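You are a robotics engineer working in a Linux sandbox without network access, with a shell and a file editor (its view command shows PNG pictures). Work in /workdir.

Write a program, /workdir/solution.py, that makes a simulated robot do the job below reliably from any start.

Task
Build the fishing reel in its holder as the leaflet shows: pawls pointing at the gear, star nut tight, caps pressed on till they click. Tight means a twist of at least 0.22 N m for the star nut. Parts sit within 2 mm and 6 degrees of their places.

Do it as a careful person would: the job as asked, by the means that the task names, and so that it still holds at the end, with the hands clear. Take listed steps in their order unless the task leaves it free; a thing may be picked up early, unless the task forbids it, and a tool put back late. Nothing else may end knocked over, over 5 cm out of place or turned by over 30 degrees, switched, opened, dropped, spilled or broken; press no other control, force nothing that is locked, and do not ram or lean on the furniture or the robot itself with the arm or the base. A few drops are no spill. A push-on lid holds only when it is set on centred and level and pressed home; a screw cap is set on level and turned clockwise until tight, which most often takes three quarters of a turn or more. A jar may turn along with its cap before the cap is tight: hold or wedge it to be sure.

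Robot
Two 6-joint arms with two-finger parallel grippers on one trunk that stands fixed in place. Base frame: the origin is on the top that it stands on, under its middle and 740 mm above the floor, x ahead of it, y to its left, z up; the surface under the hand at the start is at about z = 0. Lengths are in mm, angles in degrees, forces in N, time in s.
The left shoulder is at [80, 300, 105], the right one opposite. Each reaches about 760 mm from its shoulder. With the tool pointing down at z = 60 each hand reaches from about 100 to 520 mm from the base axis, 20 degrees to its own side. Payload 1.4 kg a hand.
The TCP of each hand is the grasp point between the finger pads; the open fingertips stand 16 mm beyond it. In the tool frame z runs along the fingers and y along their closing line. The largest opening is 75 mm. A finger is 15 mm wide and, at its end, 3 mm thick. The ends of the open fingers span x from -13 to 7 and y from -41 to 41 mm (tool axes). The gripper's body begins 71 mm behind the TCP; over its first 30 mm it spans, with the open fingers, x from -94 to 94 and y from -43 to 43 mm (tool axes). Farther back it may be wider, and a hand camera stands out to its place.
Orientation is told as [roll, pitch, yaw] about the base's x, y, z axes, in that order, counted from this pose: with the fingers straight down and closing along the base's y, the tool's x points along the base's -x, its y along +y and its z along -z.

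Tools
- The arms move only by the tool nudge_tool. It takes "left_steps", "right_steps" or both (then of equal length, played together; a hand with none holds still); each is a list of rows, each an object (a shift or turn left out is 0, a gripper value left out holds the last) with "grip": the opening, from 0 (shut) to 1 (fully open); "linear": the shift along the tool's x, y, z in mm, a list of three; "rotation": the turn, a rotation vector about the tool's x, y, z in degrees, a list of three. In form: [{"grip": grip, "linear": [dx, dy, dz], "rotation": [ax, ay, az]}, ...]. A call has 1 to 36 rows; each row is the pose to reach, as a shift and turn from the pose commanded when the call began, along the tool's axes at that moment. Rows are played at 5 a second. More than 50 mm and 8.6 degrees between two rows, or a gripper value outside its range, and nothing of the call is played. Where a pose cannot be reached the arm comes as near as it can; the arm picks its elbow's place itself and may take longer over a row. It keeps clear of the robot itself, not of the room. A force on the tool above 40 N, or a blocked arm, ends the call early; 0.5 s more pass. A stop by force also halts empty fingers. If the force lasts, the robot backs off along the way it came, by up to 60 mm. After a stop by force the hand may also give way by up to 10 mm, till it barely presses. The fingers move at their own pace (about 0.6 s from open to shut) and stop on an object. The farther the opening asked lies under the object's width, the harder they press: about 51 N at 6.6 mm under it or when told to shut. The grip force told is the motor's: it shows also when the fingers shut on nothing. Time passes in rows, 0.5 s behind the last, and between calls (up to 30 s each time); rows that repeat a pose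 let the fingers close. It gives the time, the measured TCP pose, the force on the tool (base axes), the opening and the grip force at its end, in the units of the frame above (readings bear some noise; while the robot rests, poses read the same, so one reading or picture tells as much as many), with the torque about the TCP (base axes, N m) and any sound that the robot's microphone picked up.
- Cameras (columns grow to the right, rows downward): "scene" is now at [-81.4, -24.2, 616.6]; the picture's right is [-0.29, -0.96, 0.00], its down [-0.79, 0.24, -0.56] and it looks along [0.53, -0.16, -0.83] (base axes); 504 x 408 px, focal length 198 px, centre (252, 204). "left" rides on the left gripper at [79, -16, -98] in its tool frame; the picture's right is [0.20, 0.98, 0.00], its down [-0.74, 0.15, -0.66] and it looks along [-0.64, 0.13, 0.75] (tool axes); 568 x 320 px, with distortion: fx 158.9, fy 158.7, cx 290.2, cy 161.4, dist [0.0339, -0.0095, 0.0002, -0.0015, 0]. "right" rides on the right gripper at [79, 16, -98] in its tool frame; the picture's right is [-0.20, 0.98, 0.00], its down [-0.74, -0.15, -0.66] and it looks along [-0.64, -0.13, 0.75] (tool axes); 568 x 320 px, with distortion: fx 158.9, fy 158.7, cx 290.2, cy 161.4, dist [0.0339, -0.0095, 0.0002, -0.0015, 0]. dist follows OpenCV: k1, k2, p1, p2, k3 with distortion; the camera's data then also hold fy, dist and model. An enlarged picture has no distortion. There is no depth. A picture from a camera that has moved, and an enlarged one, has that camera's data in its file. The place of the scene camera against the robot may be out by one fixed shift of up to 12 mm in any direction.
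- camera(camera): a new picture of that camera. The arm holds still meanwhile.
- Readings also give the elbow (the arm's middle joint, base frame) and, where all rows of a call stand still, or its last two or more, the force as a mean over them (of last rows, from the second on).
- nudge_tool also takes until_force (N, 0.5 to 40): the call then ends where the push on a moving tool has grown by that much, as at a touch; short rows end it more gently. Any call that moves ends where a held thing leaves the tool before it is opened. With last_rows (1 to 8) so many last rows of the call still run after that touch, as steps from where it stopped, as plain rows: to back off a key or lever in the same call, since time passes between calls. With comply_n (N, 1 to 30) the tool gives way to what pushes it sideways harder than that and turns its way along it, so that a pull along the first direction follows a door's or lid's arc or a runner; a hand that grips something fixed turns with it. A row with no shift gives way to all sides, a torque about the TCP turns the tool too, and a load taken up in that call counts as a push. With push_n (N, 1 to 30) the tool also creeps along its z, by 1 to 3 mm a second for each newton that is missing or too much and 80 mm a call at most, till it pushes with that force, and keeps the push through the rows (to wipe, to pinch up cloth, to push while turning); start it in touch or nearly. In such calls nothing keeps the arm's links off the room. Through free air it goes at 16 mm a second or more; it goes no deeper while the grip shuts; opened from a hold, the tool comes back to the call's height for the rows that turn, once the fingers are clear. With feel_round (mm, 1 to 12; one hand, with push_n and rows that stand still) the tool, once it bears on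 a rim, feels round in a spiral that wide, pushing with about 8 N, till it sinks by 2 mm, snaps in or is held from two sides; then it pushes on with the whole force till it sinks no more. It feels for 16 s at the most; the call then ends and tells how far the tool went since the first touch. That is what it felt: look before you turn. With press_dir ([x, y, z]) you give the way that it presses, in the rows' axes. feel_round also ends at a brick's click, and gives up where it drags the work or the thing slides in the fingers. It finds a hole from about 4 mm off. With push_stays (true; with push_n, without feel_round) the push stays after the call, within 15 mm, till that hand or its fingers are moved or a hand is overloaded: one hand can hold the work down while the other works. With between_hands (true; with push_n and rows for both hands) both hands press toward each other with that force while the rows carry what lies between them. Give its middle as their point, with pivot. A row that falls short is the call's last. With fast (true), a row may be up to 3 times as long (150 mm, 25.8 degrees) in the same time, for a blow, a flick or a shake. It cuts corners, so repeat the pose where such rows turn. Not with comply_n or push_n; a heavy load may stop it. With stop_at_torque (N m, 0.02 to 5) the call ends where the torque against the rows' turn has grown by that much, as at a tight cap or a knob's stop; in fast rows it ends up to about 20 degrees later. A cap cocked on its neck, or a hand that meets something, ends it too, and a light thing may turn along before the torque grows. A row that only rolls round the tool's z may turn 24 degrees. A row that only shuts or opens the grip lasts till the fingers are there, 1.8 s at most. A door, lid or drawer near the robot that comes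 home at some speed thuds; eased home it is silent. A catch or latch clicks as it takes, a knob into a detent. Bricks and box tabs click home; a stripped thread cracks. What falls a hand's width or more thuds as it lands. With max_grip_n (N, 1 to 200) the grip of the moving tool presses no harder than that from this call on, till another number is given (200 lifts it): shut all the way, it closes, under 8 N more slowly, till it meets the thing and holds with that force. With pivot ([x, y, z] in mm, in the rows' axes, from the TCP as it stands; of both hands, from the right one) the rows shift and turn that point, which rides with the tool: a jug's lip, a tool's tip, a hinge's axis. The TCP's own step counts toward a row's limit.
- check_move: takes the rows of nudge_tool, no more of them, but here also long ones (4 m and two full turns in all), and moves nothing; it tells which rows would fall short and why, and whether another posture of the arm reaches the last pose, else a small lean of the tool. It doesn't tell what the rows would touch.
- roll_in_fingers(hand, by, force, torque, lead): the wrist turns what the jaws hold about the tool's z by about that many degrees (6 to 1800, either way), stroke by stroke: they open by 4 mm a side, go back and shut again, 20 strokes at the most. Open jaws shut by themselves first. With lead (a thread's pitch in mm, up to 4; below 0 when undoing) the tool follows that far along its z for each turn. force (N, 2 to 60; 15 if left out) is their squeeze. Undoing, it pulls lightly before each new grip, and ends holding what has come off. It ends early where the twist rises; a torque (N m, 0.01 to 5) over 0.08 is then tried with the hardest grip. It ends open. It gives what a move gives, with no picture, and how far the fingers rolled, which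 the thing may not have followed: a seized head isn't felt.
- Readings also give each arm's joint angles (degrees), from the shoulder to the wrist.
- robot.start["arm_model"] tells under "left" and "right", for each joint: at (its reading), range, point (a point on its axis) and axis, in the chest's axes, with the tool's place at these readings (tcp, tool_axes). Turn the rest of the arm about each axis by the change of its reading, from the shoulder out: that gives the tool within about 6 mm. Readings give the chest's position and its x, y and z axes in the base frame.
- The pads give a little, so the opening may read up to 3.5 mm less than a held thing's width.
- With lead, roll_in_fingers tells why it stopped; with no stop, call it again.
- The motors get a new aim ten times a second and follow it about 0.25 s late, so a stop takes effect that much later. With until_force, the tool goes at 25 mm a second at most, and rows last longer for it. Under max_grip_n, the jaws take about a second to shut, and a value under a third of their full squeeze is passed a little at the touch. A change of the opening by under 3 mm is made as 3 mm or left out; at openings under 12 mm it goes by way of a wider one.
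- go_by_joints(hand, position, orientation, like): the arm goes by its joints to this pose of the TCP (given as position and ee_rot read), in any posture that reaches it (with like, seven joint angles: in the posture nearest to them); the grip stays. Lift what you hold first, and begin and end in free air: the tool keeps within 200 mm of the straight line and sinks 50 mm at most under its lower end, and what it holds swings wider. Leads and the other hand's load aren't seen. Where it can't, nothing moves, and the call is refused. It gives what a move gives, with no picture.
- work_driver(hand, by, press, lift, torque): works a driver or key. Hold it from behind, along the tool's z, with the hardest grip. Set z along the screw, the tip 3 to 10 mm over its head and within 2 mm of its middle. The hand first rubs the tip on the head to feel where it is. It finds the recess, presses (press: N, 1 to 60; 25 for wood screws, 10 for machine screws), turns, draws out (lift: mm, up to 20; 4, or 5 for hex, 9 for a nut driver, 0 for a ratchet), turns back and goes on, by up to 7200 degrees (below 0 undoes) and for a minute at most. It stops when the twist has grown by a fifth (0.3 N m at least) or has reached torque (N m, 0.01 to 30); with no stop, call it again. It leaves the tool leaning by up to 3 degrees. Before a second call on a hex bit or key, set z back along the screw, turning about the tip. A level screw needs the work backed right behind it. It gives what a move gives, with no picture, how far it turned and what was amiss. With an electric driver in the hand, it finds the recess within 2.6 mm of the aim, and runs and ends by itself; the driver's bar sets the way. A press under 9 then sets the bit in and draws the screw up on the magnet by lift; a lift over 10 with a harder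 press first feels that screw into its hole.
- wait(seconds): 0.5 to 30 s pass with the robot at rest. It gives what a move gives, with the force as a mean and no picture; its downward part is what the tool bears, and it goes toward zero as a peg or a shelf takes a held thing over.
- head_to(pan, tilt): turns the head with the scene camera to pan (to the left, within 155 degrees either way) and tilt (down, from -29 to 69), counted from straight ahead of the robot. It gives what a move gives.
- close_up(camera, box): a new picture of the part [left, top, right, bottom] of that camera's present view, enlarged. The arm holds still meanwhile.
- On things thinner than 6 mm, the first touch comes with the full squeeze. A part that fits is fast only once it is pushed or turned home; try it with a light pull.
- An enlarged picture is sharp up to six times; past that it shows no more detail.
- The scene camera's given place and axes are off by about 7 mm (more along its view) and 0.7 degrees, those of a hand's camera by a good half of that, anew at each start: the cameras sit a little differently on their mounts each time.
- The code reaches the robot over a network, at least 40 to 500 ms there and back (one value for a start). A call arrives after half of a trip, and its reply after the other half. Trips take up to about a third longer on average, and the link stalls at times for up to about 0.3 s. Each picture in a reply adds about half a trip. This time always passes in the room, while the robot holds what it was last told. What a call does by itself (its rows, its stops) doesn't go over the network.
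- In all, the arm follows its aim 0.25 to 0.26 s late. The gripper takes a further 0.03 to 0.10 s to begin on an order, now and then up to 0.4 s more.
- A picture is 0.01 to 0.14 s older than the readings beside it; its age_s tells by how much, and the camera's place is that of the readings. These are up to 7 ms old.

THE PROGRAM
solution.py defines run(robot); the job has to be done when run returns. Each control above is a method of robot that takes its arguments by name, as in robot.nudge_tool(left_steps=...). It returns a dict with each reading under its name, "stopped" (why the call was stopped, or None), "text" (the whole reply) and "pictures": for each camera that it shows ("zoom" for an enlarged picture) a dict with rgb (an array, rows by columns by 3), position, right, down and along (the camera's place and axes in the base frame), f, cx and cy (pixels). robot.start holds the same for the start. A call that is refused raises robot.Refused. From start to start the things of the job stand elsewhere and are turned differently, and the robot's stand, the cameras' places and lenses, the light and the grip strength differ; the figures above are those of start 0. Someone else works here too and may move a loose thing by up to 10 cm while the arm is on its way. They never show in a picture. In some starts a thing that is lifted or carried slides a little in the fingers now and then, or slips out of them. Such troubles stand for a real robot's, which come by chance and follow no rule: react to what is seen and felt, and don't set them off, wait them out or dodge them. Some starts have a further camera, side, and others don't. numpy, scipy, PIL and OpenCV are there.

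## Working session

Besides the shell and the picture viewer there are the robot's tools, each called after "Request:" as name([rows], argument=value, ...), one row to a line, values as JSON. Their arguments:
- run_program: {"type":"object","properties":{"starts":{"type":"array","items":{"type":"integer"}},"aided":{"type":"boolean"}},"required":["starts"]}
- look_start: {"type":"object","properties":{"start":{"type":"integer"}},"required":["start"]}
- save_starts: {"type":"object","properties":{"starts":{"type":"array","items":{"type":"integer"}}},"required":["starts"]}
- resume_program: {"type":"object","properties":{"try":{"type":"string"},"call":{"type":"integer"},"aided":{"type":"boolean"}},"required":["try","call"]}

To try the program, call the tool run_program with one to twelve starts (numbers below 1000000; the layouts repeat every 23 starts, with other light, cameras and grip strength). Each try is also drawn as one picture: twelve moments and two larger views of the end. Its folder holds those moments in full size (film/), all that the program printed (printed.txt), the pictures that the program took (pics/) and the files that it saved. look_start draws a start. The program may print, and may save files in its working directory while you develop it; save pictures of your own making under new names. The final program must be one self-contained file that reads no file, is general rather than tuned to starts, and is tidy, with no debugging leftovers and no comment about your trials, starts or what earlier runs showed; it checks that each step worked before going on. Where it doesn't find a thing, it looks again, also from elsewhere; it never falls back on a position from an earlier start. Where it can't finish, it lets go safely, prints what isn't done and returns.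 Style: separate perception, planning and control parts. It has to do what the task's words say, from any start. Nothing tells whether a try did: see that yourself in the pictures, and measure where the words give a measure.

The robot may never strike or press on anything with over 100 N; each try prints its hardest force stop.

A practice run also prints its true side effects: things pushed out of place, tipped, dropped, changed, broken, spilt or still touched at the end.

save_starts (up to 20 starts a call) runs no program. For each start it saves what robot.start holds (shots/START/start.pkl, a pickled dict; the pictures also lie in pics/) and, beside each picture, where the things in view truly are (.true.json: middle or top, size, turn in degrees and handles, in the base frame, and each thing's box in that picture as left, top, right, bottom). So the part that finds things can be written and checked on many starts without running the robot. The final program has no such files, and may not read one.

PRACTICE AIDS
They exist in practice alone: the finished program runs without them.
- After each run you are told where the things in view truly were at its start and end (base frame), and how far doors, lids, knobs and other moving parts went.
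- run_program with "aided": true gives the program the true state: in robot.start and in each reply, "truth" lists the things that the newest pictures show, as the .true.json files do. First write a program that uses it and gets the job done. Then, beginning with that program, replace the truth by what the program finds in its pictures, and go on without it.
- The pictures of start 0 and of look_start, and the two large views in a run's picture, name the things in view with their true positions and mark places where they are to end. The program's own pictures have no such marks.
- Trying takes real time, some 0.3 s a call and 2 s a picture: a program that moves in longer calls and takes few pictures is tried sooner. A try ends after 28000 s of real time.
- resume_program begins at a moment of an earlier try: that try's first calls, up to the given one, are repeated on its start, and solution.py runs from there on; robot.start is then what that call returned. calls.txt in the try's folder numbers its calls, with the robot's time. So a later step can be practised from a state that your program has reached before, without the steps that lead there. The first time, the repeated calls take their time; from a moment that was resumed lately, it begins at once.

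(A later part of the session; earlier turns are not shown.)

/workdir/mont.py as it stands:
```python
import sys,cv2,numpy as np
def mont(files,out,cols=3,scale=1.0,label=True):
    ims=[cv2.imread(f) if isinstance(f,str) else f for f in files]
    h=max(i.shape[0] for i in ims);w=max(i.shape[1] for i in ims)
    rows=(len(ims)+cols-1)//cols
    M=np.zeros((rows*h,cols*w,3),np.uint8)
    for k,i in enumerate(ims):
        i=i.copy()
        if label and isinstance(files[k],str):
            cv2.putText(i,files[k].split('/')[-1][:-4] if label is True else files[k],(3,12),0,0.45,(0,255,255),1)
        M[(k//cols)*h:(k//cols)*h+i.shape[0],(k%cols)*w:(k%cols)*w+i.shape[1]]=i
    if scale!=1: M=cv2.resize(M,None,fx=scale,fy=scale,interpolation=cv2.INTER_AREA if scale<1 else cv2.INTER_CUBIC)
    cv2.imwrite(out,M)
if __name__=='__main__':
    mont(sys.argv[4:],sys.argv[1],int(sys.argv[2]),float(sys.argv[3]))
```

```bash
cd /workdir && cat src/40_finding.py src/42_scene.py
```

```text
# ======================================================================================================
# Perception: finding the things on the table
# ======================================================================================================

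TABLE, BLUE, RED, WARM, DARK, PLAIN, UNSEEN = range(7)
TABLE_GREEN = np.array([102.0, 128.0, 96.0], np.float32)
PAINTS = {name: np.array([0, *weights, 0], np.float32) for name, weights in {
    "blue": (1, 0, 0, 0.3, 0.3), "red": (0, 1, 0.2, 0.3, 0.3), "brass": (0, 0.3, 1, 0.7, 0.7),
    "steel": (0.2, 0, 0.7, 0.9, 1), "sealed": (1, 0, 0.7, 0.9, 1), "black": (0.2, 0, 0.2, 1, 0.8),
    "ivory": (0, 0, 1, 0.3, 0.9), "wood": (0, 0.4, 1, 0.3, 0.3), "paper": (0.2, 0.5, 0.5, 0, 1)}.items()}
ON_TABLE = Doubt(spread((30, 30, 2), (0.3, 0.3, 20)))


def sort_colours(view):
    """Tells for each pixel whether it shows the green table, and if not, roughly which colour it has."""
    smooth = cv2.GaussianBlur(view.rgb.astype(np.float32), (0, 0), 1.0) + 6
    coarse = smooth[::4, ::4]
    ground = view.on_plane(np.dstack(np.meshgrid(*(np.arange(0, n, 4) for n in view.size))), 0)
    green = (coarse[..., 1] > np.maximum(1.06 * coarse[..., 0], 1.03 * coarse[..., 2])) & (coarse[..., 1] > 35)
    green &= view.filled[::4, ::4] & (np.hypot(ground[..., 0] - 250, ground[..., 1]) < 700)
    if green.sum() > 50:
        smooth *= TABLE_GREEN / np.median(coarse[green], 0)
    red, green, blue = cv2.split(smooth)
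    usual = np.log(TABLE_GREEN[[0, 2]] / TABLE_GREEN[1])
    hue = np.log(np.dstack([red, blue]) / green[..., None]) / (usual @ usual)
    along, across = hue @ usual, hue @ np.array([usual[1], -usual[0]])
    washed_out = green > 1.5 * cv2.blur(green, (41, 41))
    table = (along > np.where(washed_out, 0.9, 0.38)) & (along < 2.5) & (np.abs(across) < 0.3 + 0.15 * along)
    tests = [~view.filled, table, (blue > 1.25 * red) & (blue > 1.05 * green),
             (red > 1.25 * green) & (red - green > 2.5 * (green - blue)) & (red > 45),
             smooth.max(2) < 58, (red > 1.3 * blue) & (red > 0.9 * green)]
    return np.select(tests, [UNSEEN, TABLE, BLUE, RED, DARK, WARM], PLAIN).astype(np.uint8)


def painted_share(view, kind, pose):
    """How well the colours fit that a view shows where a thing would be."""
    part = view.around(pose(kind.shape.corners), 50, 2.0)
    colours = sort_colours(part)[silhouette(part, kind.shape, pose) > 0]
    colours = colours[(colours != TABLE) & (colours != UNSEEN)]
    return float(PAINTS[kind.paint][colours].mean()) if len(colours) else 0.0


def silhouette(view, shape, pose, margin=0.0, gap=0.0, mask=None):
    """The pixels that a shape covers, with a margin in pixels and a gap in mm around it."""
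    mask = np.zeros(view.filled.shape, np.uint8) if mask is None else mask
    for piece in shape.pieces:
        points = pose(piece)
        points = points[(points - view.pose.p) @ view.pose.axis > 10]
        if len(points) > 2:
            hull = cv2.convexHull(np.round(np.clip(view.project(points), -20000, 20000)).astype(np.int32))
            cv2.fillConvexPoly(mask, hull, 1)
            border = margin + gap * view.f / max(norm(points.mean(0) - view.pose.p), 80.0)
            if border:
                cv2.polylines(mask, [hull], True, 1, 2 * math.ceil(border))
    return mask


def set_on_feet(view):
    """Corrects the place of a scene camera by the robot's own feet in its picture."""
    coarse, fine = (view.around(FEET.corners, 70, finest) for finest in (0.6, 1.5))
    doubt = Doubt(spread(12, 0.8), about=view.pose.p)
    tries = slide_search(coarse, FEET, [Pose()], 70, slack=1.5)
    fits = [refine([coarse], FEET, pose, Pose(), doubt, widths=(4, 2, 1.2)) for pose in tries]
    if fits:
        fit = refine([fine], FEET, max(fits, key=lambda fit: fit.score).pose, Pose(), doubt, widths=(2, 1.2))
        if fit.score > 0.4 and fit.count > 40:
            return view.seen_from(fit.pose.inverse() @ view.pose)
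    return view


def best_turn(view, shape, pose, others):
    """The turn about its own axis that lays a shape's marks on the most edges."""
    def suits(turn):
        turned = pose @ Pose(R=rot_z(turn))
        _, pixels, normals, weights = view.outline(shape.marks, turned, 4.0, [(shape, turned), *others])
        if len(pixels) < 6:
            return 0.0
        return weights @ match_edges(*view.edge_peaks(pixels, normals, 4), 0 * weights, 1.8)[1] / (weights.sum() + 10)
    return max(np.arange(-90, 90, 2.5), key=lambda turn: suits(turn) + 0.03 * (turn == 0))


def locate(view, shape, poses, reach, doubt, others=(), expected=None, finest=3.0, any_turn=False, in_plane=True):
    """The best fit of a shape near some poses: first on a coarse copy of the view, then on finer ones."""
    corners = np.concatenate([pose(shape.corners) for pose in poses[::1 + len(poses) // 6]])
    scale = min(1.6, 50 / shape.radius) * (2 if reach < 8 or not in_plane and shape.radius > 30 else 1)
    coarse, fine = (view.around(corners, reach + 4, k) for k in (scale, min(finest, 45 * finest / shape.radius)))
    keep = 12 if not in_plane else 3 if len(poses) > 1 or expected is not None else 1
    tries = slide_search(coarse, shape, poses, reach, others, keep, 1.0 if shape.radius < 30 else 2.0, in_plane)
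    fits = [refine([coarse], shape, pose, expected or pose, doubt, others, (2.5, 1.5, 1.0), 3.0) for pose in tries]
    if not fits:
        return Fit(poses[0], 0.0, 0.0)
    best = max(fits, key=lambda fit: fit.score * math.sqrt(fit.count)).pose
    turn = Pose(R=rot_z(best_turn(coarse, shape, best, others) if any_turn and shape.marks else 0))
    best, expected = best @ turn, (expected or best) @ turn
    if fine.f > 3 * coarse.f:
        best = refine([fine.shrunk(math.sqrt(coarse.f / fine.f))], shape, best, expected, doubt, others, (2.5, 1.5), 3.0).pose
    return refine([fine], shape, best, expected, doubt, others, (2.0, 1.4, 1.0), 3.0)


def place_upright(view, kind, point, reach, others=(), yaws=None):
    yaws = kind.yaws(min(20.0, 800 / kind.shape.radius)) if yaws is None else yaws
    return locate(view, kind.shape, [Pose(point, rot_z(yaw)) for yaw in yaws], reach, ON_TABLE, others, any_turn=True)


class Sighting:
    """Something seen in one view: for each kind that it might be, a pose and how well that suits (0 to 1)."""

    def __init__(self, guesses):
        self.guesses = guesses
        self.kind = max(guesses, key=lambda kind: guesses[kind][0])
        self.merit, self.pose = guesses[self.kind]


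class Finder:
    """Explains a view thing by thing, the large ones first."""

    def __init__(self, view):
        self.view, self.colours = view, sort_colours(view)
        self.explained = np.zeros(view.filled.shape, np.uint8)
        self.known = []
        for shape, pose in view.blockers:
            self.colours[silhouette(view, shape, pose, 0.012 * view.f) > 0] = UNSEEN

    def explain(self, shape, pose, gap=2.0):
        silhouette(self.view, shape, pose, 1.5, gap, self.explained)
        self.known.append((shape, pose))

    def from_above(self, grid):
        """The colours that points show."""
        pixels = self.view.project(grid)
        return np.where(self.view.contains(pixels) & ((grid - self.view.pose.p) @ self.view.pose.axis > 1),
                        self.view.sample(self.colours, pixels), UNSEEN)

    def paint_share(self, kind, pose):
        colours = self.colours[(silhouette(self.view, kind.shape, pose) > 0) & (self.explained == 0)]
        colours = colours[(colours != TABLE) & (colours != UNSEEN)]
        return float(PAINTS[kind.paint][colours].mean()) if len(colours) else 0.0

    def judge(self, kind, fit):
        """How well a fit suits, by its edges, its colours and how much of it is seen."""
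        top = fit.pose.raised(min(kind.shape.height, 16.0))(0.6 * kind.shape.radius * round_directions(12))
        seen = np.mean(self.from_above(top) != UNSEEN)
        return Sighting({kind: (fit.score * self.paint_share(kind, fit.pose) * min(1.0, 0.3 + seen), fit.pose)})

    def leaflet(self):
        """Looks for a leaning white board with table in front of it."""
        def rows(across):
            return np.array([(x, -97 + share * (97 + LEAFLET_TOP), 265 * share) for x in across for share in shares(4)[:, 0]])
        face, beside = rows(np.linspace(-195, 195, 7)), rows((-230, 230))
        front = np.array([(x, -112, 0) for x in np.linspace(-195, 195, 7)])
        places = np.array(list(itertools.product(range(100, 1000, 20), range(-700, 700, 20), [0])), float)
        best = (0.0, places[0], 0)
        for yaw in range(-170, 0, 5):
            near = places[np.mean(self.from_above(places[:, None] + front @ rot_z(-yaw)) == TABLE, 1) > 0.25]
            near = near[PAINTS["paper"][self.from_above(near[:, None] + face[::4] @ rot_z(-yaw))].mean(1) > 0.2]
            on, off = (PAINTS["paper"][self.from_above(near[:, None] + points @ rot_z(-yaw))].mean(1)
                       for points in (face, beside))
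            merit = on - 0.3 * off + 0.3 * np.mean(self.from_above(near[:, None] + front @ rot_z(-yaw)) == TABLE, 1)
            if len(near) and merit.max() > best[0]:
                best = (float(merit.max()), near[merit.argmax()], yaw)
        fit = place_upright(self.view, LEAFLET, best[1], 35, yaws=best[2] + np.arange(-6, 7, 2))
        return Sighting({LEAFLET: (fit.score * min(best[0], 1.0), fit.pose)})

    def large(self, kind, middle, reach):
        """Looks for a large thing by its colour and then by its outline."""
        radius = LARGE_KINDS[kind]
        steps = np.arange(-reach - 2 * radius, reach + 2 * radius, 4.0)
        grid = np.dstack(np.meshgrid(middle[0] + steps, middle[1] + steps, [min(kind.shape.height, 16.0)]))
        colours = self.from_above(grid)
        paint = np.where(self.view.sample(self.explained, self.view.project(grid)), 0, PAINTS[kind.paint][colours])
        inner, outer = (cv2.GaussianBlur(paint, (0, 0), k * radius / 4) for k in (0.45, 1.1))
        merit = (inner - 0.6 * outer) * (cv2.GaussianBlur((colours == TABLE).astype(np.float32), (0, 0), radius / 4) > 0.15)
        tops = np.argwhere((merit == ndimage.maximum_filter(merit, int(radius / 4))) & (merit > 0.18))
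        tops = sorted(tops, key=lambda top: -merit[top[0], top[1]])[:4]
        fits = [place_upright(self.view, kind, flat(grid[row, column]), 0.6 * radius, self.known) for row, column in tops]
        return max((self.judge(kind, fit) for fit in fits), key=lambda found: found.merit, default=None)

    def blobs(self):
        """Unexplained patches of a small part's size that have table around them: middle and pixels of each."""
        foreign = (self.colours != TABLE) & (self.colours != UNSEEN) & (self.explained == 0)
        foreign = cv2.morphologyEx(foreign.astype(np.uint8), cv2.MORPH_CLOSE, np.ones((3, 3), np.uint8))
        _, labels, boxes, middles = cv2.connectedComponentsWithStats(foreign)
        found = []
        for label in 1 + np.flatnonzero(boxes[1:, 4] > 12):
            left, top, width, height, area = boxes[label]
            point = self.view.on_plane(middles[label], 8)
            scale = self.view.scale(point)
            if not 30 < area / scale ** 2 < 4500 or max(width, height) > 130 * scale or norm(point) > 1100:
                continue
            circle = middles[label] + (0.6 * max(width, height) + 3 * scale) * round_directions(24)[:, :2]
            around = self.view.sample(self.colours, circle)
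            if np.mean(around == TABLE) > 0.3 and np.mean(around == UNSEEN) < 0.2:
                pixels = np.argwhere(labels[top:top + height, left:left + width] == label)[:, ::-1] + [left, top]
                found.append((middles[label], pixels))
        return sorted(found, key=lambda blob: -len(blob[1]))

    def identify(self, pixels, kinds):
        """Tries each kind on a patch."""
        guesses = {}
        for kind in kinds:
            paint = float(PAINTS[kind.paint][self.view.sample(self.colours, pixels)].mean())
            point = self.view.on_plane(pixels.mean(0), 0.75 * kind.shape.height)
            scale = self.view.scale(point)
            span = np.ptp(pixels, axis=0).max() / scale
            if paint < 0.35 or span < 0.7 * kind.shape.radius:
                continue
            others = [(shape, pose) for shape, pose in self.known if norm(pose.p - point) < shape.radius + 2 * shape.height]
            fit = place_upright(self.view, kind, flat(point), 6 + 0.3 * span, others)
            part = self.view.around(fit.pose(kind.shape.corners), 2)
            inside = pixels + part.centre - self.view.centre
            covered = part.contains(inside) & (part.sample(silhouette(part, kind.shape, fit.pose, 1.5), inside) > 0)
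            if covered.any() and fit.count > 8:
                paint = float(PAINTS[kind.paint][self.view.sample(self.colours, pixels[covered])].mean())
                guesses[kind] = (fit.score * paint * covered.mean() ** 0.5, fit.pose)
        return Sighting(guesses) if guesses else None

    def small(self, kinds, wanted=lambda point: True):
        """All small things at places that are wanted."""
        found, tried = [], set()
        for _ in range(2):
            for middle, pixels in self.blobs():
                pixels = pixels[self.view.sample(self.explained, pixels) == 0]
                mark = (len(pixels), *np.round(middle))
                if mark not in tried and len(pixels) > 12 and wanted(self.view.on_plane(middle, 8)):
                    tried.add(mark)
                    sighting = self.identify(pixels, kinds)
                    if sighting and sighting.merit > 0.3:
                        found.append(sighting)
                        self.explain(sighting.kind.shape, sighting.pose)
        return found

# ======================================================================================================
# Perception: what is known of the table
# ======================================================================================================

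LOOSE, HELD, FITTED, STANDING = "loose", "held", "fitted", "standing"
CELL = 10.0
CELLS = np.dstack(np.meshgrid(np.arange(-400, 1150, CELL), np.arange(-1150, 1150, CELL), [0.0]))
CLUTTER_HEIGHT = 115.0
SURE = 0.4


class Thing:
    """A thing with its pose, how far off that may be, whether it may have been turned, and how well each kind suits it."""

    def __init__(self, kind, pose, merits=None, unsure=5.0):
        self.kind, self.pose, self.merits, self.unsure = kind, pose, merits or {kind: 1.0}, unsure
        self.turned = True
        self.state = STANDING if kind in (LEAFLET, HOLDER, REST) else LOOSE

    @property
    def merit(self):
        return self.merits[self.kind]

    @property
    def placed(self):
        return self.kind.shape, self.pose

    @property
    def middle(self):
        return self.pose.p + self.pose.axis * min(self.kind.shape.height / 2, 20.0)


class Scene:
    """The things on the table, the cells where bare table was seen, and those that show something unknown."""

    def __init__(self):
        self.things = []
        self.bare = np.zeros(CELLS.shape[:2], bool)
        self.foreign = np.zeros(CELLS.shape[:2], bool)
        self.searched = np.zeros(CELLS.shape[:2], bool)
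        self.on_table = np.zeros(CELLS.shape[:2], bool)
        self.clutter = np.zeros((0, 3))

    def all_of(self, kind, state=None):
        found = [thing for thing in self.things if thing.kind is kind and state in (None, thing.state)]
        return sorted(found, key=lambda thing: -thing.merit)

    def one(self, kind, state=None):
        return next(iter(self.all_of(kind, state)), None)

    def loose(self, kind):
        return self.all_of(kind, LOOSE)

    def might_be(self, kind):
        """The small loose things that may have been taken for something else than a kind, the likeliest first."""
        found = [thing for thing in self.things if thing.state == LOOSE and thing.kind in SMALL_KINDS
                 and thing.merits.get(kind, 0.0) > (0.5 * thing.merit if thing.merit > 0.5 else 0.0)]
        return sorted(found, key=lambda thing: thing.merit - thing.merits[kind])

    def near(self, point, reach, but=()):
        return [thing for thing in self.things if thing.state != HELD and thing not in but
                and norm(flat(thing.pose.p - point)) < reach + thing.kind.shape.radius]

    def take_in(self, sighting, unsure, trusted):
        """Notes a sighting. A trusted one replaces what was thought to be there; else the better one stays."""
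        kind, place = sighting.kind, sighting.pose.p
        thing = Thing(kind, Pose(flat(place), rot_z(sighting.pose.yaw)),
                      {other: merit for other, (merit, _) in sighting.guesses.items()}, unsure)
        rivals = [other for other in self.things if other.state in (LOOSE, STANDING) and (
            other.kind is kind and kind in (LEAFLET, *LARGE_KINDS) or other.kind not in (LEAFLET, HOLDER)
            and norm(flat(other.pose.p - place)) < 0.7 * (other.kind.shape.radius + kind.shape.radius) + unsure
            and (other.kind in LARGE_KINDS) == (kind in LARGE_KINDS))]
        if trusted:
            thing.merits[kind] = max([thing.merit] + [other.merit for other in rivals if other.kind is kind])
        found = [thing]
        if kind is REST_WITH_WASHER:
            found = [Thing(part, thing.pose.raised(z), {part: thing.merit}, unsure) for part, z in ((REST, 0), (WASHER, REST_TOP))]
        if trusted or all(other.merit < thing.merit for other in rivals):
            self.things = [other for other in self.things if other not in rivals] + found
        return found[-1]

    def drop_absent(self, finder, but=()):
        """Forgets loose things whose place a view shows as bare table."""
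        for thing in [thing for thing in self.things if thing.state == LOOSE and thing not in but]:
            ring = thing.pose.raised(min(thing.kind.shape.height, 16.0))(0.7 * thing.kind.shape.radius * round_directions(12))
            points = np.concatenate([ring, thing.pose(thing.kind.shape.corners[::7])])
            if np.mean(finder.from_above(points) == TABLE) > 0.95:
                self.things.remove(thing)

    def survey(self, view):
        """Takes in a view of the scene camera."""
        finder = Finder(set_on_feet(view))
        finder.explain(FEET, Pose(), 4)
        self.drop_absent(finder)
        for kind in (LEAFLET, *LARGE_KINDS):
            known = self.one(kind)
            if not known or known.state == LOOSE or known.state == STANDING and known.merit < 0.6:
                sighting = finder.leaflet() if kind is LEAFLET else finder.large(kind, (300, 0), 750)
                if sighting and sighting.merit > 0.25:
                    self.take_in(sighting, 4.0, False)
            if self.one(kind):
                finder.explain(*self.one(kind).placed, 6)
        for thing in self.things:
            if thing.state == FITTED or thing.kind is REST and not self.loose(WASHER):
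                finder.explain(*thing.placed, 6)
        for sighting in finder.small(SMALL_KINDS, within_reach):
            self.take_in(sighting, 4.0, False)
        colours = finder.from_above(CELLS)
        self.bare |= colours == TABLE
        self.searched |= ndimage.binary_erosion(colours == TABLE, np.ones((3, 3)))
        self.foreign |= (colours != UNSEEN) & (finder.view.sample(finder.explained, finder.view.project(CELLS)) == 0)
        self.map_clutter()

    def least_searched(self):
        """The place with the most table around it where a part may have been missed, or None."""
        open_cells = self.on_table & ~self.searched & within_reach(CELLS)
        for shape, pose in [(FEET, Pose())] + [thing.placed for thing in self.things if thing.state != HELD]:
            open_cells &= (shape.distances(pose.inverse()(CELLS.reshape(-1, 3))) > 25).reshape(open_cells.shape)
        weights = np.where(self.unknown, 0.05, 1.0) * open_cells
        density = cv2.GaussianBlur(weights, (0, 0), 60 / CELL) * open_cells
        return CELLS.reshape(-1, 3)[density.argmax()] if density.max() > 0.002 else None

    def map_clutter(self):
        """Unknown things on the table count as boxes that stand on the cells where it was never seen."""
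        labels, _ = ndimage.label(ndimage.binary_opening(self.bare, iterations=2))
        table = np.zeros(self.bare.shape, np.uint8)
        main = labels == 1 + np.argmax(np.bincount(labels.ravel(), minlength=2)[1:])
        if main.any():
            cv2.fillConvexPoly(table, cv2.convexHull(np.argwhere(main)[:, ::-1].astype(np.int32)), 1)
        self.on_table = ndimage.binary_erosion(table, iterations=2)
        unknown = self.foreign & ~self.bare & self.on_table
        for shape, pose in [(FEET, Pose())] + [thing.placed for thing in self.things if thing.state != HELD]:
            unknown &= (shape.distances(pose.inverse()(CELLS.reshape(-1, 3))) > 25).reshape(unknown.shape)
        self.unknown = unknown = ndimage.binary_opening(unknown, np.ones((4, 4)))
        self.things = [thing for thing in self.things if thing.merit > 0.5 or thing.state != LOOSE or thing.kind in LARGE_KINDS
                       or ndimage.binary_erosion(~unknown & self.on_table, iterations=1)[cell_of(thing.pose.p)]]
        rim = CELLS[ndimage.binary_dilation(unknown) & ~ndimage.binary_erosion(unknown)]
        self.clutter = np.concatenate([CELLS[unknown] + CLUTTER_HEIGHT * UP]
                                      + [rim + z * UP for z in np.linspace(5, CLUTTER_HEIGHT, 8)])


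def cell_of(points):
    index = np.round((np.asarray(points)[..., :2] - CELLS[0, 0, :2]) / CELL).astype(int)
    index = np.clip(index, 0, np.array(CELLS.shape[1::-1]) - 1)
    return index[..., 1], index[..., 0]


def within_reach(point):
    x, y = point[..., 0], point[..., 1]
    return (np.hypot(x - 60, np.abs(y) - 300) < 880) & (x > 0.6 * np.abs(y) - 400)
```

```bash
cd /workdir && cat src/25_parts.py; cat lab.py show.py tr.sh res.py; grep -n "would meet\|out of reach" runs/027_start*/trace.txt | cut -c1-330 | head -30
```

```text
# ======================================================================================================
# The things of the job, and the hand
# ======================================================================================================

SPINDLE_TOP = 98.0
PAWL_PIN, PAWL_PIN_TOP = 35.0, 16.7
GUARD_PINS, GUARD_PIN_TOP = -68.2, 19.7
HANDLE_PIN, HANDLE_PIN_TOP = 41.2, 57.0
HOLDER_TOP = 18.0
REST_TOP = 15.0
FINGERTIP = 16.0
LEAFLET_TOP = 57.0


def pin(radius, chamfer, z0, z1, at):
    return Lathe([(radius, z0), (radius, z1 - chamfer), (radius - chamfer, z1)],
                 rings=[(radius - chamfer, z1, 1.5), (radius, z1 - chamfer, 0.4)], at=at, weight=1.8)


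def bush(radius, height, bevel, bore, mouth, foot=1.0, printed=()):
    """A plain ring with a bevelled rim and a countersunk bore; foot tells how well its lower edge shows."""
    wall = [(radius, 0), (radius, height - bevel), (radius - bevel, height)]
    hole = [(bore, 0), (bore, height - mouth + bore), (mouth, height)]
    rings = [(radius, 0, foot)] + [(r, z, 1.0) for r, z in wall[1:] + hole[1:]] + [(r, height, 1.5) for r in printed]
    return Shape([Lathe(wall, hole, rings)])


def guide_block(axes, inner, outer, sides, top_inner):
    def level(start, z):
        return [axes @ [r, w, z] for r, w in ((start, sides[0]), (outer, sides[0]), (outer, sides[1]), (start, sides[1]))]
    return [Block(level(inner, HOLDER_TOP), level(inner, 24), show="sides bottom"),
            Block(level(inner, 24), level(top_inner, 30), show="top sides")]


def holder_shape():
    solids = [Block.box(-80, 80, -85, 95, 0, HOLDER_TOP)]
    solids += [Block.box(80 * s, 100 * s, -7, 17, 0, 4, weight=0.3) for s in (-1, 1)]
    for direction in (35, 145, 215, 325):
        solids += guide_block(rot_z(direction), 61.3, 72, (-8, 8), 65)
    for sign in (-1, 1):
        solids += guide_block(np.diag([sign, 1, 1]), 8.7, 20, (65.5, 76.2), 12)
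    return Shape(solids)


def plate_shape():
    dish = Lathe([(60, 0), (60, 15.2)], [(56.65, 5.5), (56.65, 15.2)],
                 [(60, 0, 1), (60, 15.2, 1), (56.65, 15.2, 0.6), (56.65, 5.5, 0.3)])
    spindle = Lathe([(6, 5.5), (6, 72.7), (5, 72.7), (5, 97), (4, SPINDLE_TOP)], weight=1.5,
                    rings=[(9.05, 6.8, 1), (5, 72.7, 0.7), (5, 97, 0.5), (4, SPINDLE_TOP, 1.5)])
    pins = [pin(3.0, 1.0, 5.5, PAWL_PIN_TOP, (s * PAWL_PIN, 0)) for s in (-1, 1)]
    pins += [pin(3.45, 1.35, 4.6, GUARD_PIN_TOP, (s * 18, GUARD_PINS)) for s in (-1, 1)]
    lug, stem = Block.box(-25.7, 25.7, -76.9, -54, 0, 4.6), Block.box(-7, 7, 58, 81, 0, 12.2)
    return Shape([dish, spindle, lug, stem, Bar(-34, 34, 81, 84.6, 0, 15, 1.6, 0.7)] + pins)


def spool_shape():
    body = Lathe([(54, 0), (54, 3), (46, 3), (46, 20.5), (54, 20.5), (54, 23.65), (17.9, 23.65), (17.9, 36)],
                 [(6.4, 0), (6.4, 27.7), (12.5, 27.7), (12.5, 34.8), (13.7, 36)],
                 [(54, 0, 1), (54, 23.65, 1), (17.9, 23.65, 0.5), (17.6, 36, 1.5), (13.7, 36, 1.5),
                  (12.5, 27.7, 0.7), (6.4, 27.7, 1)])
    pins = [pin(3.95, 1.3, 23.65, HANDLE_PIN_TOP, (s * HANDLE_PIN, 0)) for s in (-1, 1)]
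    dots = [Lathe([], at=38.24 * heading(a), rings=[(4.85, 23.65, 0.7)]) for a in (45, 90, 135, 225, 270, 315)]
    return Shape([body] + pins + dots, Shape(pins + dots))


def guard_shape():
    legs = [Lathe([(7, 0), (7, 15.6), (4.45, 15.6), (4.45, 32.4)], rings=[(7, 0, 0.5), (7, 15.6, 1)], at=(s * 18, 0))
            for s in (-1, 1)]
    return Shape([Bar(-22.8, 22.8, -5.9, 5.9, 32.3, 41, 1.65, 1.5)] + legs)


def pawl_shape():
    def teardrop(radius, z):
        start = math.degrees(math.acos(radius / 15.2))
        return [(15.2, 0, z)] + [radius * heading(a) + z * UP for a in np.linspace(start, 360 - start, 15)]
    return Shape([Block(teardrop(7.3, 0), teardrop(7.3, 9), show="top"), Lines(teardrop(7.5, 0), True, 0.4),
                  Lathe([], rings=[(3.83, 9, 1), (3.27, 8.4, 0.6)])])


def gear_shape():
    teeth = np.array([(16.85 if k % 2 else 19.25) * heading(11.25 * k) for k in range(32)])
    return Shape([Lines(teeth + 8.3 * UP, True), Lines(teeth, True, 0.6),
                  Lathe([(16.85, 0), (16.85, 8.3)], [(6.2, 0), (6.2, 8.3)], weight=0),
                  Lathe([(10, 8.3), (10, 9)], [(6.2, 8.3), (6.5, 9)], [(6.5, 9, 1.5), (6.15, 8.5, 1), (10, 9, 0.2)])])


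def nut_shape():
    arm = np.array([(9, -4.4, 0), (20.3, -2.35, 0), (22, 0, 0), (20.3, 2.35, 0), (9, 4.4, 0)])
    hub = Lathe([(10.7, 0), (10.7, 11)], [(5.5, 0), (5.5, 11)], [(5.5, 11, 2), (10.7, 11, 0.4), (10.7, 0, 0.5)])
    return Shape([hub] + [Block.prism((arm @ rot_z(60 * k).T)[:, :2], 1.5, 10.5, show="top bottom") for k in range(6)])


def washer_shape(z=0.0):
    rings = [(17, z + 3, 1), (17, z, 0.5), (6.6, z + 3, 1.5), (6.6, z, 0.7)]
    return Shape([Lathe([(17, z), (17, z + 3)], [(6.6, z), (6.6, z + 3)], rings)])


def cap_shape(radius):
    return Shape([Lathe([(radius, 0), (radius, 13)], rings=[(radius, 0, 1)], rounded=radius / 2)])


def rest_shape():
    return Shape([Block.box(-30, 30, -25, 25, 0, 5), Block.box(-6.8, 6.8, -25, 25, 5, REST_TOP)])


def finger_solids(gap):
    """Both fingers in the tool's frame: wedges with a flat side toward the camera."""
    levels = [(FINGERTIP, -6.2, 6.4, 2.5), (-12.2, -26.2, 7.2, 7.05), (-25, -38, 7.35, 12.3), (-37, -58, 7.5, 17.2),
              (-50, -94, 7.7, 22.5), (-58, -94, 7.8, 25.5)]
    solids = []
    for sign in (-1, 1):
        rings = [[(x, sign * (gap / 2 + y), z) for x, y in ((far, 0), (near, 0), (near, thick), (far, thick))]
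                 for z, far, near, thick in levels]
        solids += [Block(a, b, weight=0) for a, b in zip(rings, rings[1:])]
        solids += [Lines([ring[2] for ring in rings[4::-1]] + [rings[0][1]] + [ring[0] for ring in rings[:3]])]
    return solids


@functools.lru_cache(maxsize=64)
def hand_shape(gap):
    rack, body = (max(least, gap / 2 + 26) for least in (36.0, 43.0))
    return Shape(finger_solids(gap) + [Block.box(-95, 9, -rack, rack, -71, -61, weight=0),
                                       Block.box(-95, 9, -body, body, -104, -71, weight=0)])


def lens_of(sign):
    return 84, -17 * sign, -103


@functools.lru_cache(maxsize=2)
def camera_shape(sign):
    lens = lens_of(sign)
    return Shape([Capsule((-10, 0, -114), lens, 8), Capsule(lens, lens, 21), Capsule((-44, 0, -110), (-44, 0, -140), 30)])


def feet_shape():
    """The mast's foot and the plates that the arms stand on."""
    solids = [Lathe([(50, 0), (50, 40), (44, 40), (44, 58), (31, 58), (31, 105)], rings=[(50, 0, 1)])]
    for side in (-300, 300):
        solids += [Block.box(25, 95, side - 100, side + 100, 0, 0.5, show="top")]
        solids += [Lathe([], at=(x, side + y), rings=[(3, 0, 1.5)]) for x in (40, 80) for y in (-90, -50, 50, 90)]
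    return Shape(solids)


def leaflet_shape():
    board = [[(-210, y - 2, z), (210, y - 2, z), (210, y, z), (-210, y, z)] for y, z in ((-94.5, 0), (LEAFLET_TOP, 265))]
    stand = [[(-210, y0, z), (210, y0, z), (210, y1, z), (-210, y1, z)] for y0, y1, z in ((-94, 96, 0), (2, 4, 170))]
    rim = [board[0][0], board[0][1], board[1][1], board[1][0]]
    return Shape([Block(*board, weight=0), Block(*stand, weight=0), Lines(np.array(rim) - [0, 0.2, 0], True)])


FEET = feet_shape()
MAST = Shape([Capsule((0, 0, 105), (-160, 0, 560), 20)] + [Capsule((60, y, 30), (60, y, 105), 42) for y in (-300, 300)])
HEAD = Shape([Capsule((-125, -50, 600), (-125, 50, 600), 55)])


class Kind:
    """A kind of thing. It looks the same after a turn by its period (0: it is round)."""

    def __init__(self, name, shape, paint, period=0.0, count=1, weight=0.0):
        self.name, self.shape, self.paint = name, shape, paint
        self.period, self.count, self.weight = period, count, weight

    def yaws(self, step):
        return np.arange(0, self.period, self.period / math.ceil(self.period / step)) if self.period else [0.0]


LEAFLET = Kind("leaflet", leaflet_shape(), "paper", 360)
HOLDER = Kind("holder", holder_shape(), "wood", 360)
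PLATE = Kind("back plate", plate_shape(), "black", 360, weight=3.0)
PAWL = Kind("pawl", pawl_shape(), "steel", 360, 2)
GEAR = Kind("gear", gear_shape(), "brass", 22.5)
BEARING = Kind("bearing", bush(12, 8, 0.6, 6.5, 7.5, 0.4, (8.1, 10.33)), "sealed", count=2)
SPOOL = Kind("spool", spool_shape(), "red", 180, weight=1.5)
REST = Kind("washer rest", rest_shape(), "wood", 180)
WASHER = Kind("cork washer", washer_shape(), "wood")
REST_WITH_WASHER = Kind("cork washer on its rest", Shape(REST.shape.solids + washer_shape(REST_TOP).solids), "wood", 180)
PRESSURE_PLATE = Kind("pressure plate", bush(17.15, 8, 0.5, 6.4, 7.4, 0.4), "steel")
SLEEVE = Kind("sleeve", bush(10, 12, 0.45, 6.4, 7.4), "black")
NUT = Kind("star nut", nut_shape(), "brass", 60)
SPINDLE_CAP = Kind("spindle cap", cap_shape(9.5), "red")
HANDLE = Kind("handle", bush(9, 25, 0.4, 4.35, 5.65), "ivory", count=2)
HANDLE_CAP = Kind("handle cap", cap_shape(8), "blue", count=2)
GUARD = Kind("line guard", guard_shape(), "steel", 180)
LARGE_KINDS = {HOLDER: 85, PLATE: 60, SPOOL: 54}
SMALL_KINDS = (PAWL, GEAR, BEARING, REST_WITH_WASHER, PRESSURE_PLATE, SLEEVE, NUT, SPINDLE_CAP, HANDLE, HANDLE_CAP, GUARD)
import glob,pickle,sys,time,json,os
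for _f in sorted(glob.glob('/workdir/src/*.py')):
    if _f.split('/')[-1][:2]<os.environ.get('UPTO','99'): exec(compile(open(_f).read(),_f,'exec'))
from mont import mont
np.set_printoptions(precision=2,suppress=True,linewidth=160)
def draw(view,shape,pose,others=(),gain=1.0,up=1,im=None,col=(0,255,255),spacing=5):
    if im is None:
        im=(255*(view.rgb[:,:,::-1]/255.)**(1/gain)).astype('u1').copy()
        if up!=1: im=cv2.resize(im,None,fx=up,fy=up,interpolation=cv2.INTER_CUBIC)
    for u,v in view.outline(shape,pose,spacing,others)[1]:
        cv2.circle(im,(int(((u+.5)*up-.5)*16),int(((v+.5)*up-.5)*16)),8,col,-1,cv2.LINE_AA,4)
    return im
def tagged(run):
    L=pickle.load(open(run+'/log.pkl','rb'));out=[]
    for e in L:
        if e[0]=='go': rd=e[-1];side=e[1]
        if e[0]=='tag': out.append(dict(name=e[1],P=e[2],rd=rd,side=side,pics=[],run=run))
        if e[0]=='pic' and e[2] is not None and out: out[-1]['pics'].append(e[-1]['pictures']['zoom'])
    return out
def toolpose(r,s):
    e=r[s+'_ee_rot'];return Pose(r[s+'_position'],rot_z(e[2])@rot_y(e[1])@rot_x(e[0])@TOOL_DOWN)
def undist(p,z=2):
    K=np.array([[p['f'],0,p['cx']-.5],[0,p['fy'],p['cy']-.5],[0,0,1]]);K2=np.array([[p['f']*z,0,283.5],[0,p['f']*z,119.5],[0,0,1]])
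    m=cv2.initUndistortRectifyMap(K,np.array(p['dist'],float),None,K2,(568,320),cv2.CV_32FC1)
    return dict(p,rgb=cv2.remap(p['rgb'],*m,cv2.INTER_CUBIC),f=p['f']*z,cx=284,cy=120)
NAMES={'reel back plate':'plate','check pawl':'pawl','ratchet gear':'gear','ball bearing':'bearing','line spool':'spool','cork washer':'washer','pressure plate':'pplate','spacer sleeve':'sleeve','reel handle':'handle','line guard':'guard','star nut':'star','spindle cap':'scap','handle cap':'hcap'}
def truth(s):
    th={}
    for f in glob.glob(f'/workdir/shots/{s}/pics/*.true.json'):
        for t in json.load(open(f))['things']: th[(t['name'],tuple(t['centre']))]=t
    return list(th.values())
def unpack(e):
    rgb=cv2.imdecode(e['png'],1)[:,:,::-1].copy()
    return View(rgb,e['f'],e['centre'],Pose(*e['pose']),(),cv2.imdecode(e['filled'],0)>0)
def loadlog(run): return pickle.load(open(run+'/log.pkl','rb'))
try: KINDS={'reel back plate':PLATE,'check pawl':PAWL,'ratchet gear':GEAR,'ball bearing':BEARING,'line spool':SPOOL,'cork washer':WASHER,'pressure plate':PRESSURE_PLATE,'spacer sleeve':SLEEVE,'reel handle':HANDLE,'line guard':GUARD,'star nut':NUT,'spindle cap':SPINDLE_CAP,'handle cap':HANDLE_CAP,'washer rest':REST}
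except NameError: pass
def detect_all(v):
    F=Finder(v);res=[]
    for k,r in((HOLDER,85),(PLATE,60),(SPOOL,54)):
        g=F.large(k,(300,0),700,r)
        if g and g.merit>0.25: F.explain(k.shape,g.pose,4);res.append(g)
    return res+F.small()
def true_view(v,T,res=None,tol=60):
    from scipy.optimize import least_squares
    res=res or detect_all(v);A=[];B=[]
    for g in res:
        if g.merit<.45 or g.kind in(HOLDER,PLATE,PAWL): continue
        kk=REST if g.kind is REST_WITH_WASHER else g.kind
        c=[np.array(t['centre']) for t in T if KINDS.get(t['name']) is kk]
        if not c: continue
        c=min(c,key=lambda c:norm(flat(c-g.pose.p)));z=kk.shape.height*.75
        if norm(flat(c-g.pose.p))<tol: A.append(v.project(g.pose.p+z*UP));B.append(flat(c)+z*UP)
    A=np.array(A);B=np.array(B)
    def mv(x):
        w=copy.copy(v);w.pose=v.pose.turned(rotation(x[3:])).shifted(x[:3]);return w
    r=least_squares(lambda x:np.r_[(mv(x).project(B)-A).ravel()/.7,x/[10,10,10,2,2,2]],np.zeros(6),loss='soft_l1')
    return mv(r.x),r.x,np.abs(r.fun[:-6]).mean()*.7,len(A)
def topview(v,x0,x1,y0,y1,z=0,k=2,grid=20):
    G=np.dstack(np.meshgrid(np.arange(x0,x1,1/k),np.arange(y1,y0,-1/k),[z]));im=cv2.remap(v.rgb[:,:,::-1],v.project(G).astype('f4'),None,cv2.INTER_CUBIC)
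    im=(255*(im/255)**.6).astype('u1')
    for x in range(math.ceil(x0/grid)*grid,x1,grid):
        cv2.putText(im,str(x),(int((x-x0)*k)-8,10),0,.33,(0,255,255))
        for y in range(math.ceil(y0/grid)*grid,y1,grid): cv2.circle(im,(int((x-x0)*k),int((y1-y)*k)),1,(0,255,255),-1);cv2.putText(im,str(y),(0,int((y1-y)*k)+3),0,.33,(0,255,255))
    return im
def tv(s,tag,i):
    e=[e for e in loadlog(f'runs/013_start{s}') if e['tag']==tag][i];v=unpack(e);v.pose=Pose(*pickle.load(open('v/trueposes.pkl','rb'))[s,tag,i]);v.e=e;return v
def sideview(v,o,u0,u1,z0,z1,k=2,grid=20,e=None):
    o=np.array(o,float)
    if e is None: e=unit(np.cross(flat(o-v.pose.p),UP))
    G=np.dstack(np.meshgrid(np.arange(u0,u1,1/k),np.arange(z1,z0,-1/k)));G=o+G[...,:1]*e+G[...,1:]*UP
    im=cv2.remap(v.rgb[:,:,::-1],v.project(G).astype('f4'),None,cv2.INTER_CUBIC);im=(255*(im/255)**.5).astype('u1')
    for x in range(math.ceil(u0/grid)*grid,u1,grid):
        cv2.putText(im,str(x),(int((x-u0)*k)-8,10),0,.33,(0,255,255))
        for y in range(math.ceil(z0/grid)*grid,z1,grid): cv2.circle(im,(int((x-u0)*k),int((z1-y)*k)),1,(0,255,255),-1);cv2.putText(im,str(y),(0,int((z1-y)*k)+3),0,.33,(0,255,255))
    print('across',e,'elev',math.degrees(math.atan2(v.pose.p[2]-o[2],norm(flat(v.pose.p-o)))))
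    return im
def allkinds(): return {k.name:k for k in globals().values() if isinstance(k,Kind)}
def dbg(run,n):
    e=pickle.load(open(glob.glob(f'/workdir/runs/{run}/dbg/{n:04d}.pkl')[0],'rb'));v=unpack(e)
    if 'gap' in e: v.blockers=[(hand_shape(round(e['gap'],1)),Pose())]
    return e,v
def show(run,ns,cols=3,out='/workdir/v/a.png',w=568,gain=1.3):
    ims=[];K=allkinds()
    for n in ns:
        e,v=dbg(run,n);k=min(w/v.size[0],w*.8/v.size[1])
        if k<1: v=v.shrunk(k)
        up=k if k>1 else 1
        im=draw(v,FEET,Pose((0,0,-1e5)),gain=gain,up=up)
        for nm,p,R in e['items']: draw(v,K[nm].shape,Pose(p,R),im=im,up=up,spacing=7/up)
        cv2.putText(im,f"{n} {e['tag']} "+','.join(i[0][:8] for i in e['items']),(3,12),0,.45,(0,255,255));ims.append(im)
    mont(ims,out,cols)
class FakeRobot:
    class Refused(Exception): pass
    def __init__(s,n=1): s.start=pickle.load(open(f'/workdir/shots/{n}/start.pkl','rb'))
def load_state(run,k):
    st=pickle.load(open(glob.glob(f'/workdir/runs/{run}/state{k}.pkl')[0],'rb'));b=Builder(FakeRobot());K=allkinds()
    for nm,p,R,state,m,u in st['things']:
        t=Thing(K[nm],Pose(p,R),{K[a]:v for a,v in m.items()},u);t.state=state;b.scene.things.append(t)
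    b.scene.bare,b.scene.foreign,b.scene.searched=st['maps'];b.scene.map_clutter()
    for a,x in zip(b.arms,st['arms']):
        a.aim,a.trail,a.posture.errors,a.posture.covariance=x[:4];a.posture.read=a.aim.copy();a.eye.mount=Pose(*x[4:6])
    return b
from lab import *
a=sys.argv;show(a[1],[int(x) for x in a[4:]],int(a[2]),w=int(a[3]))
#!/bin/bash
# tr.sh RUN [from-pattern] [lines]
f=$(ls -d /workdir/runs/$1/ | head -1)trace.txt
if [ -n "$2" ]; then sed -n "/$2/,\$p" $f; else cat $f; fi | sed -E 's/\[ +/[/g; s/ +/ /g; s/\. / /g; s/\.\]/]/g; s/\.0,/,/g; s/\.0\)/)/g' | cut -c1-${W:-200} | head -${3:-200}
import sys,glob,pickle,base64,zlib,os
run,k=sys.argv[1],int(sys.argv[2]);d=glob.glob(f'runs/{run}*')[0];b=open(f'{d}/state{k}.pkl','rb').read()
open('dev/resume.py','w').write(f"import base64,zlib\n_RESUME=({k},pickle.loads(zlib.decompress(base64.b64decode({base64.b64encode(zlib.compress(b))!r}))))\n")
os.system('./mk.sh dev/trace.py dev/resume.py '+' '.join(sys.argv[3:]));print('try',d.split('/')[-1],'call',pickle.loads(b)['n'])
runs/027_start0/trace.txt:229: 258.0   TEXT right hand out of reach, approached as far as the arm can: row 4 (row 4: the arm would meet the other arm; short by 7.0 mm and 3.0 degrees)
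runs/027_start0/trace.txt:238: 263.9   TEXT right hand out of reach, approached as far as the arm can: row 2 (row 2: the arm would meet the other arm; short by 6.0 mm and 3.0 degrees)
runs/027_start0/trace.txt:247: 273.5   TEXT right hand out of reach, approached as far as the arm can: row 15 (row 15: the arm would meet the other arm; short by 4.0 mm and 6.0 degrees)
runs/027_start0/trace.txt:256: 283.5   TEXT right hand out of reach, approached as far as the arm can: row 7 (row 7: the arm would meet the other arm; short by 4.0 mm and 5.0 degrees)
runs/027_start0/trace.txt:265: 293.4   TEXT right hand out of reach, approached as far as the arm can: row 13 (row 13: the arm would meet the other arm; short by 3.0 mm and 5.0 degrees)
runs/027_start0/trace.txt:269: 295.8   TEXT right hand out of reach, approached as far as the arm can: row 1 (row 1: the arm would meet the other arm; short by 20.0 mm and 1.0 degrees)
runs/027_start0/trace.txt:273: 298.4   TEXT right hand out of reach, approached as far as the arm can: row 1 (row 1: the arm would meet the other arm; short by 18.0 mm and 1.0 degrees)
runs/027_start0/trace.txt:277: 300.8   TEXT right hand out of reach, approached as far as the arm can: row 1 (row 1: the arm would meet the other arm; short by 21.0 mm and 1.0 degrees)
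runs/027_start0/trace.txt:281: 303.2   TEXT right hand out of reach, approached as far as the arm can: row 1 (row 1: the arm would meet the other arm; short by 19.0 mm and 1.0 degrees)
runs/027_start0/trace.txt:285: 305.7   TEXT right hand out of reach, approached as far as the arm can: row 1 (row 1: the arm would meet the other arm; short by 20.0 mm and 1.0 degrees)
runs/027_start0/trace.txt:289: 306.5   TEXT left hand out of reach, approached as far as the arm can: row 1 (row 1: the arm would meet the other arm; short by 5.0 mm and 1.0 degrees)
runs/027_start0/trace.txt:291: 308.4   TEXT right hand out of reach, approached as far as the arm can: row 1 (row 1: the arm would meet the other arm; short by 20.0 mm and 1.0 degrees)
runs/027_start15/trace.txt:125: 241.9   TEXT right hand out of reach, approached as far as the arm can: row 3 (row 3: the arm would meet the robot's body; short by 4.0 mm and 1.0 degrees)
runs/027_start17/trace.txt:181: 271.0   TEXT left hand out of reach, approached as far as the arm can: row 14 (row 14: the arm would meet the robot's body; short by 11.0 mm and 0.0 degrees)
runs/027_start2/trace.txt:573: 827.7   TEXT left hand out of reach, approached as far as the arm can: row 29 (row 29: the arm would meet the other arm; short by 11.0 mm and 3.0 degrees)
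runs/027_start2/trace.txt:577: 830.2   TEXT left hand out of reach, approached as far as the arm can: row 1 (row 1: the arm would meet the other arm; short by 8.0 mm and 2.0 degrees)
runs/027_start4/trace.txt:509: 516.2   TEXT left hand out of reach, approached as far as the arm can: row 11 (row 11: the arm would meet the other arm; short by 4.0 mm and 1.0 degrees)
runs/027_start4/trace.txt:511: 518.9   TEXT left hand out of reach, approached as far as the arm can: row 1 (row 1: the arm would meet the other arm; short by 13.0 mm and 1.0 degrees)
runs/027_start4/trace.txt:523: 562.5   TEXT left hand out of reach, approached as far as the arm can: row 5 (row 5: the arm would meet the other arm; short by 7.0 mm and 1.0 degrees)
```

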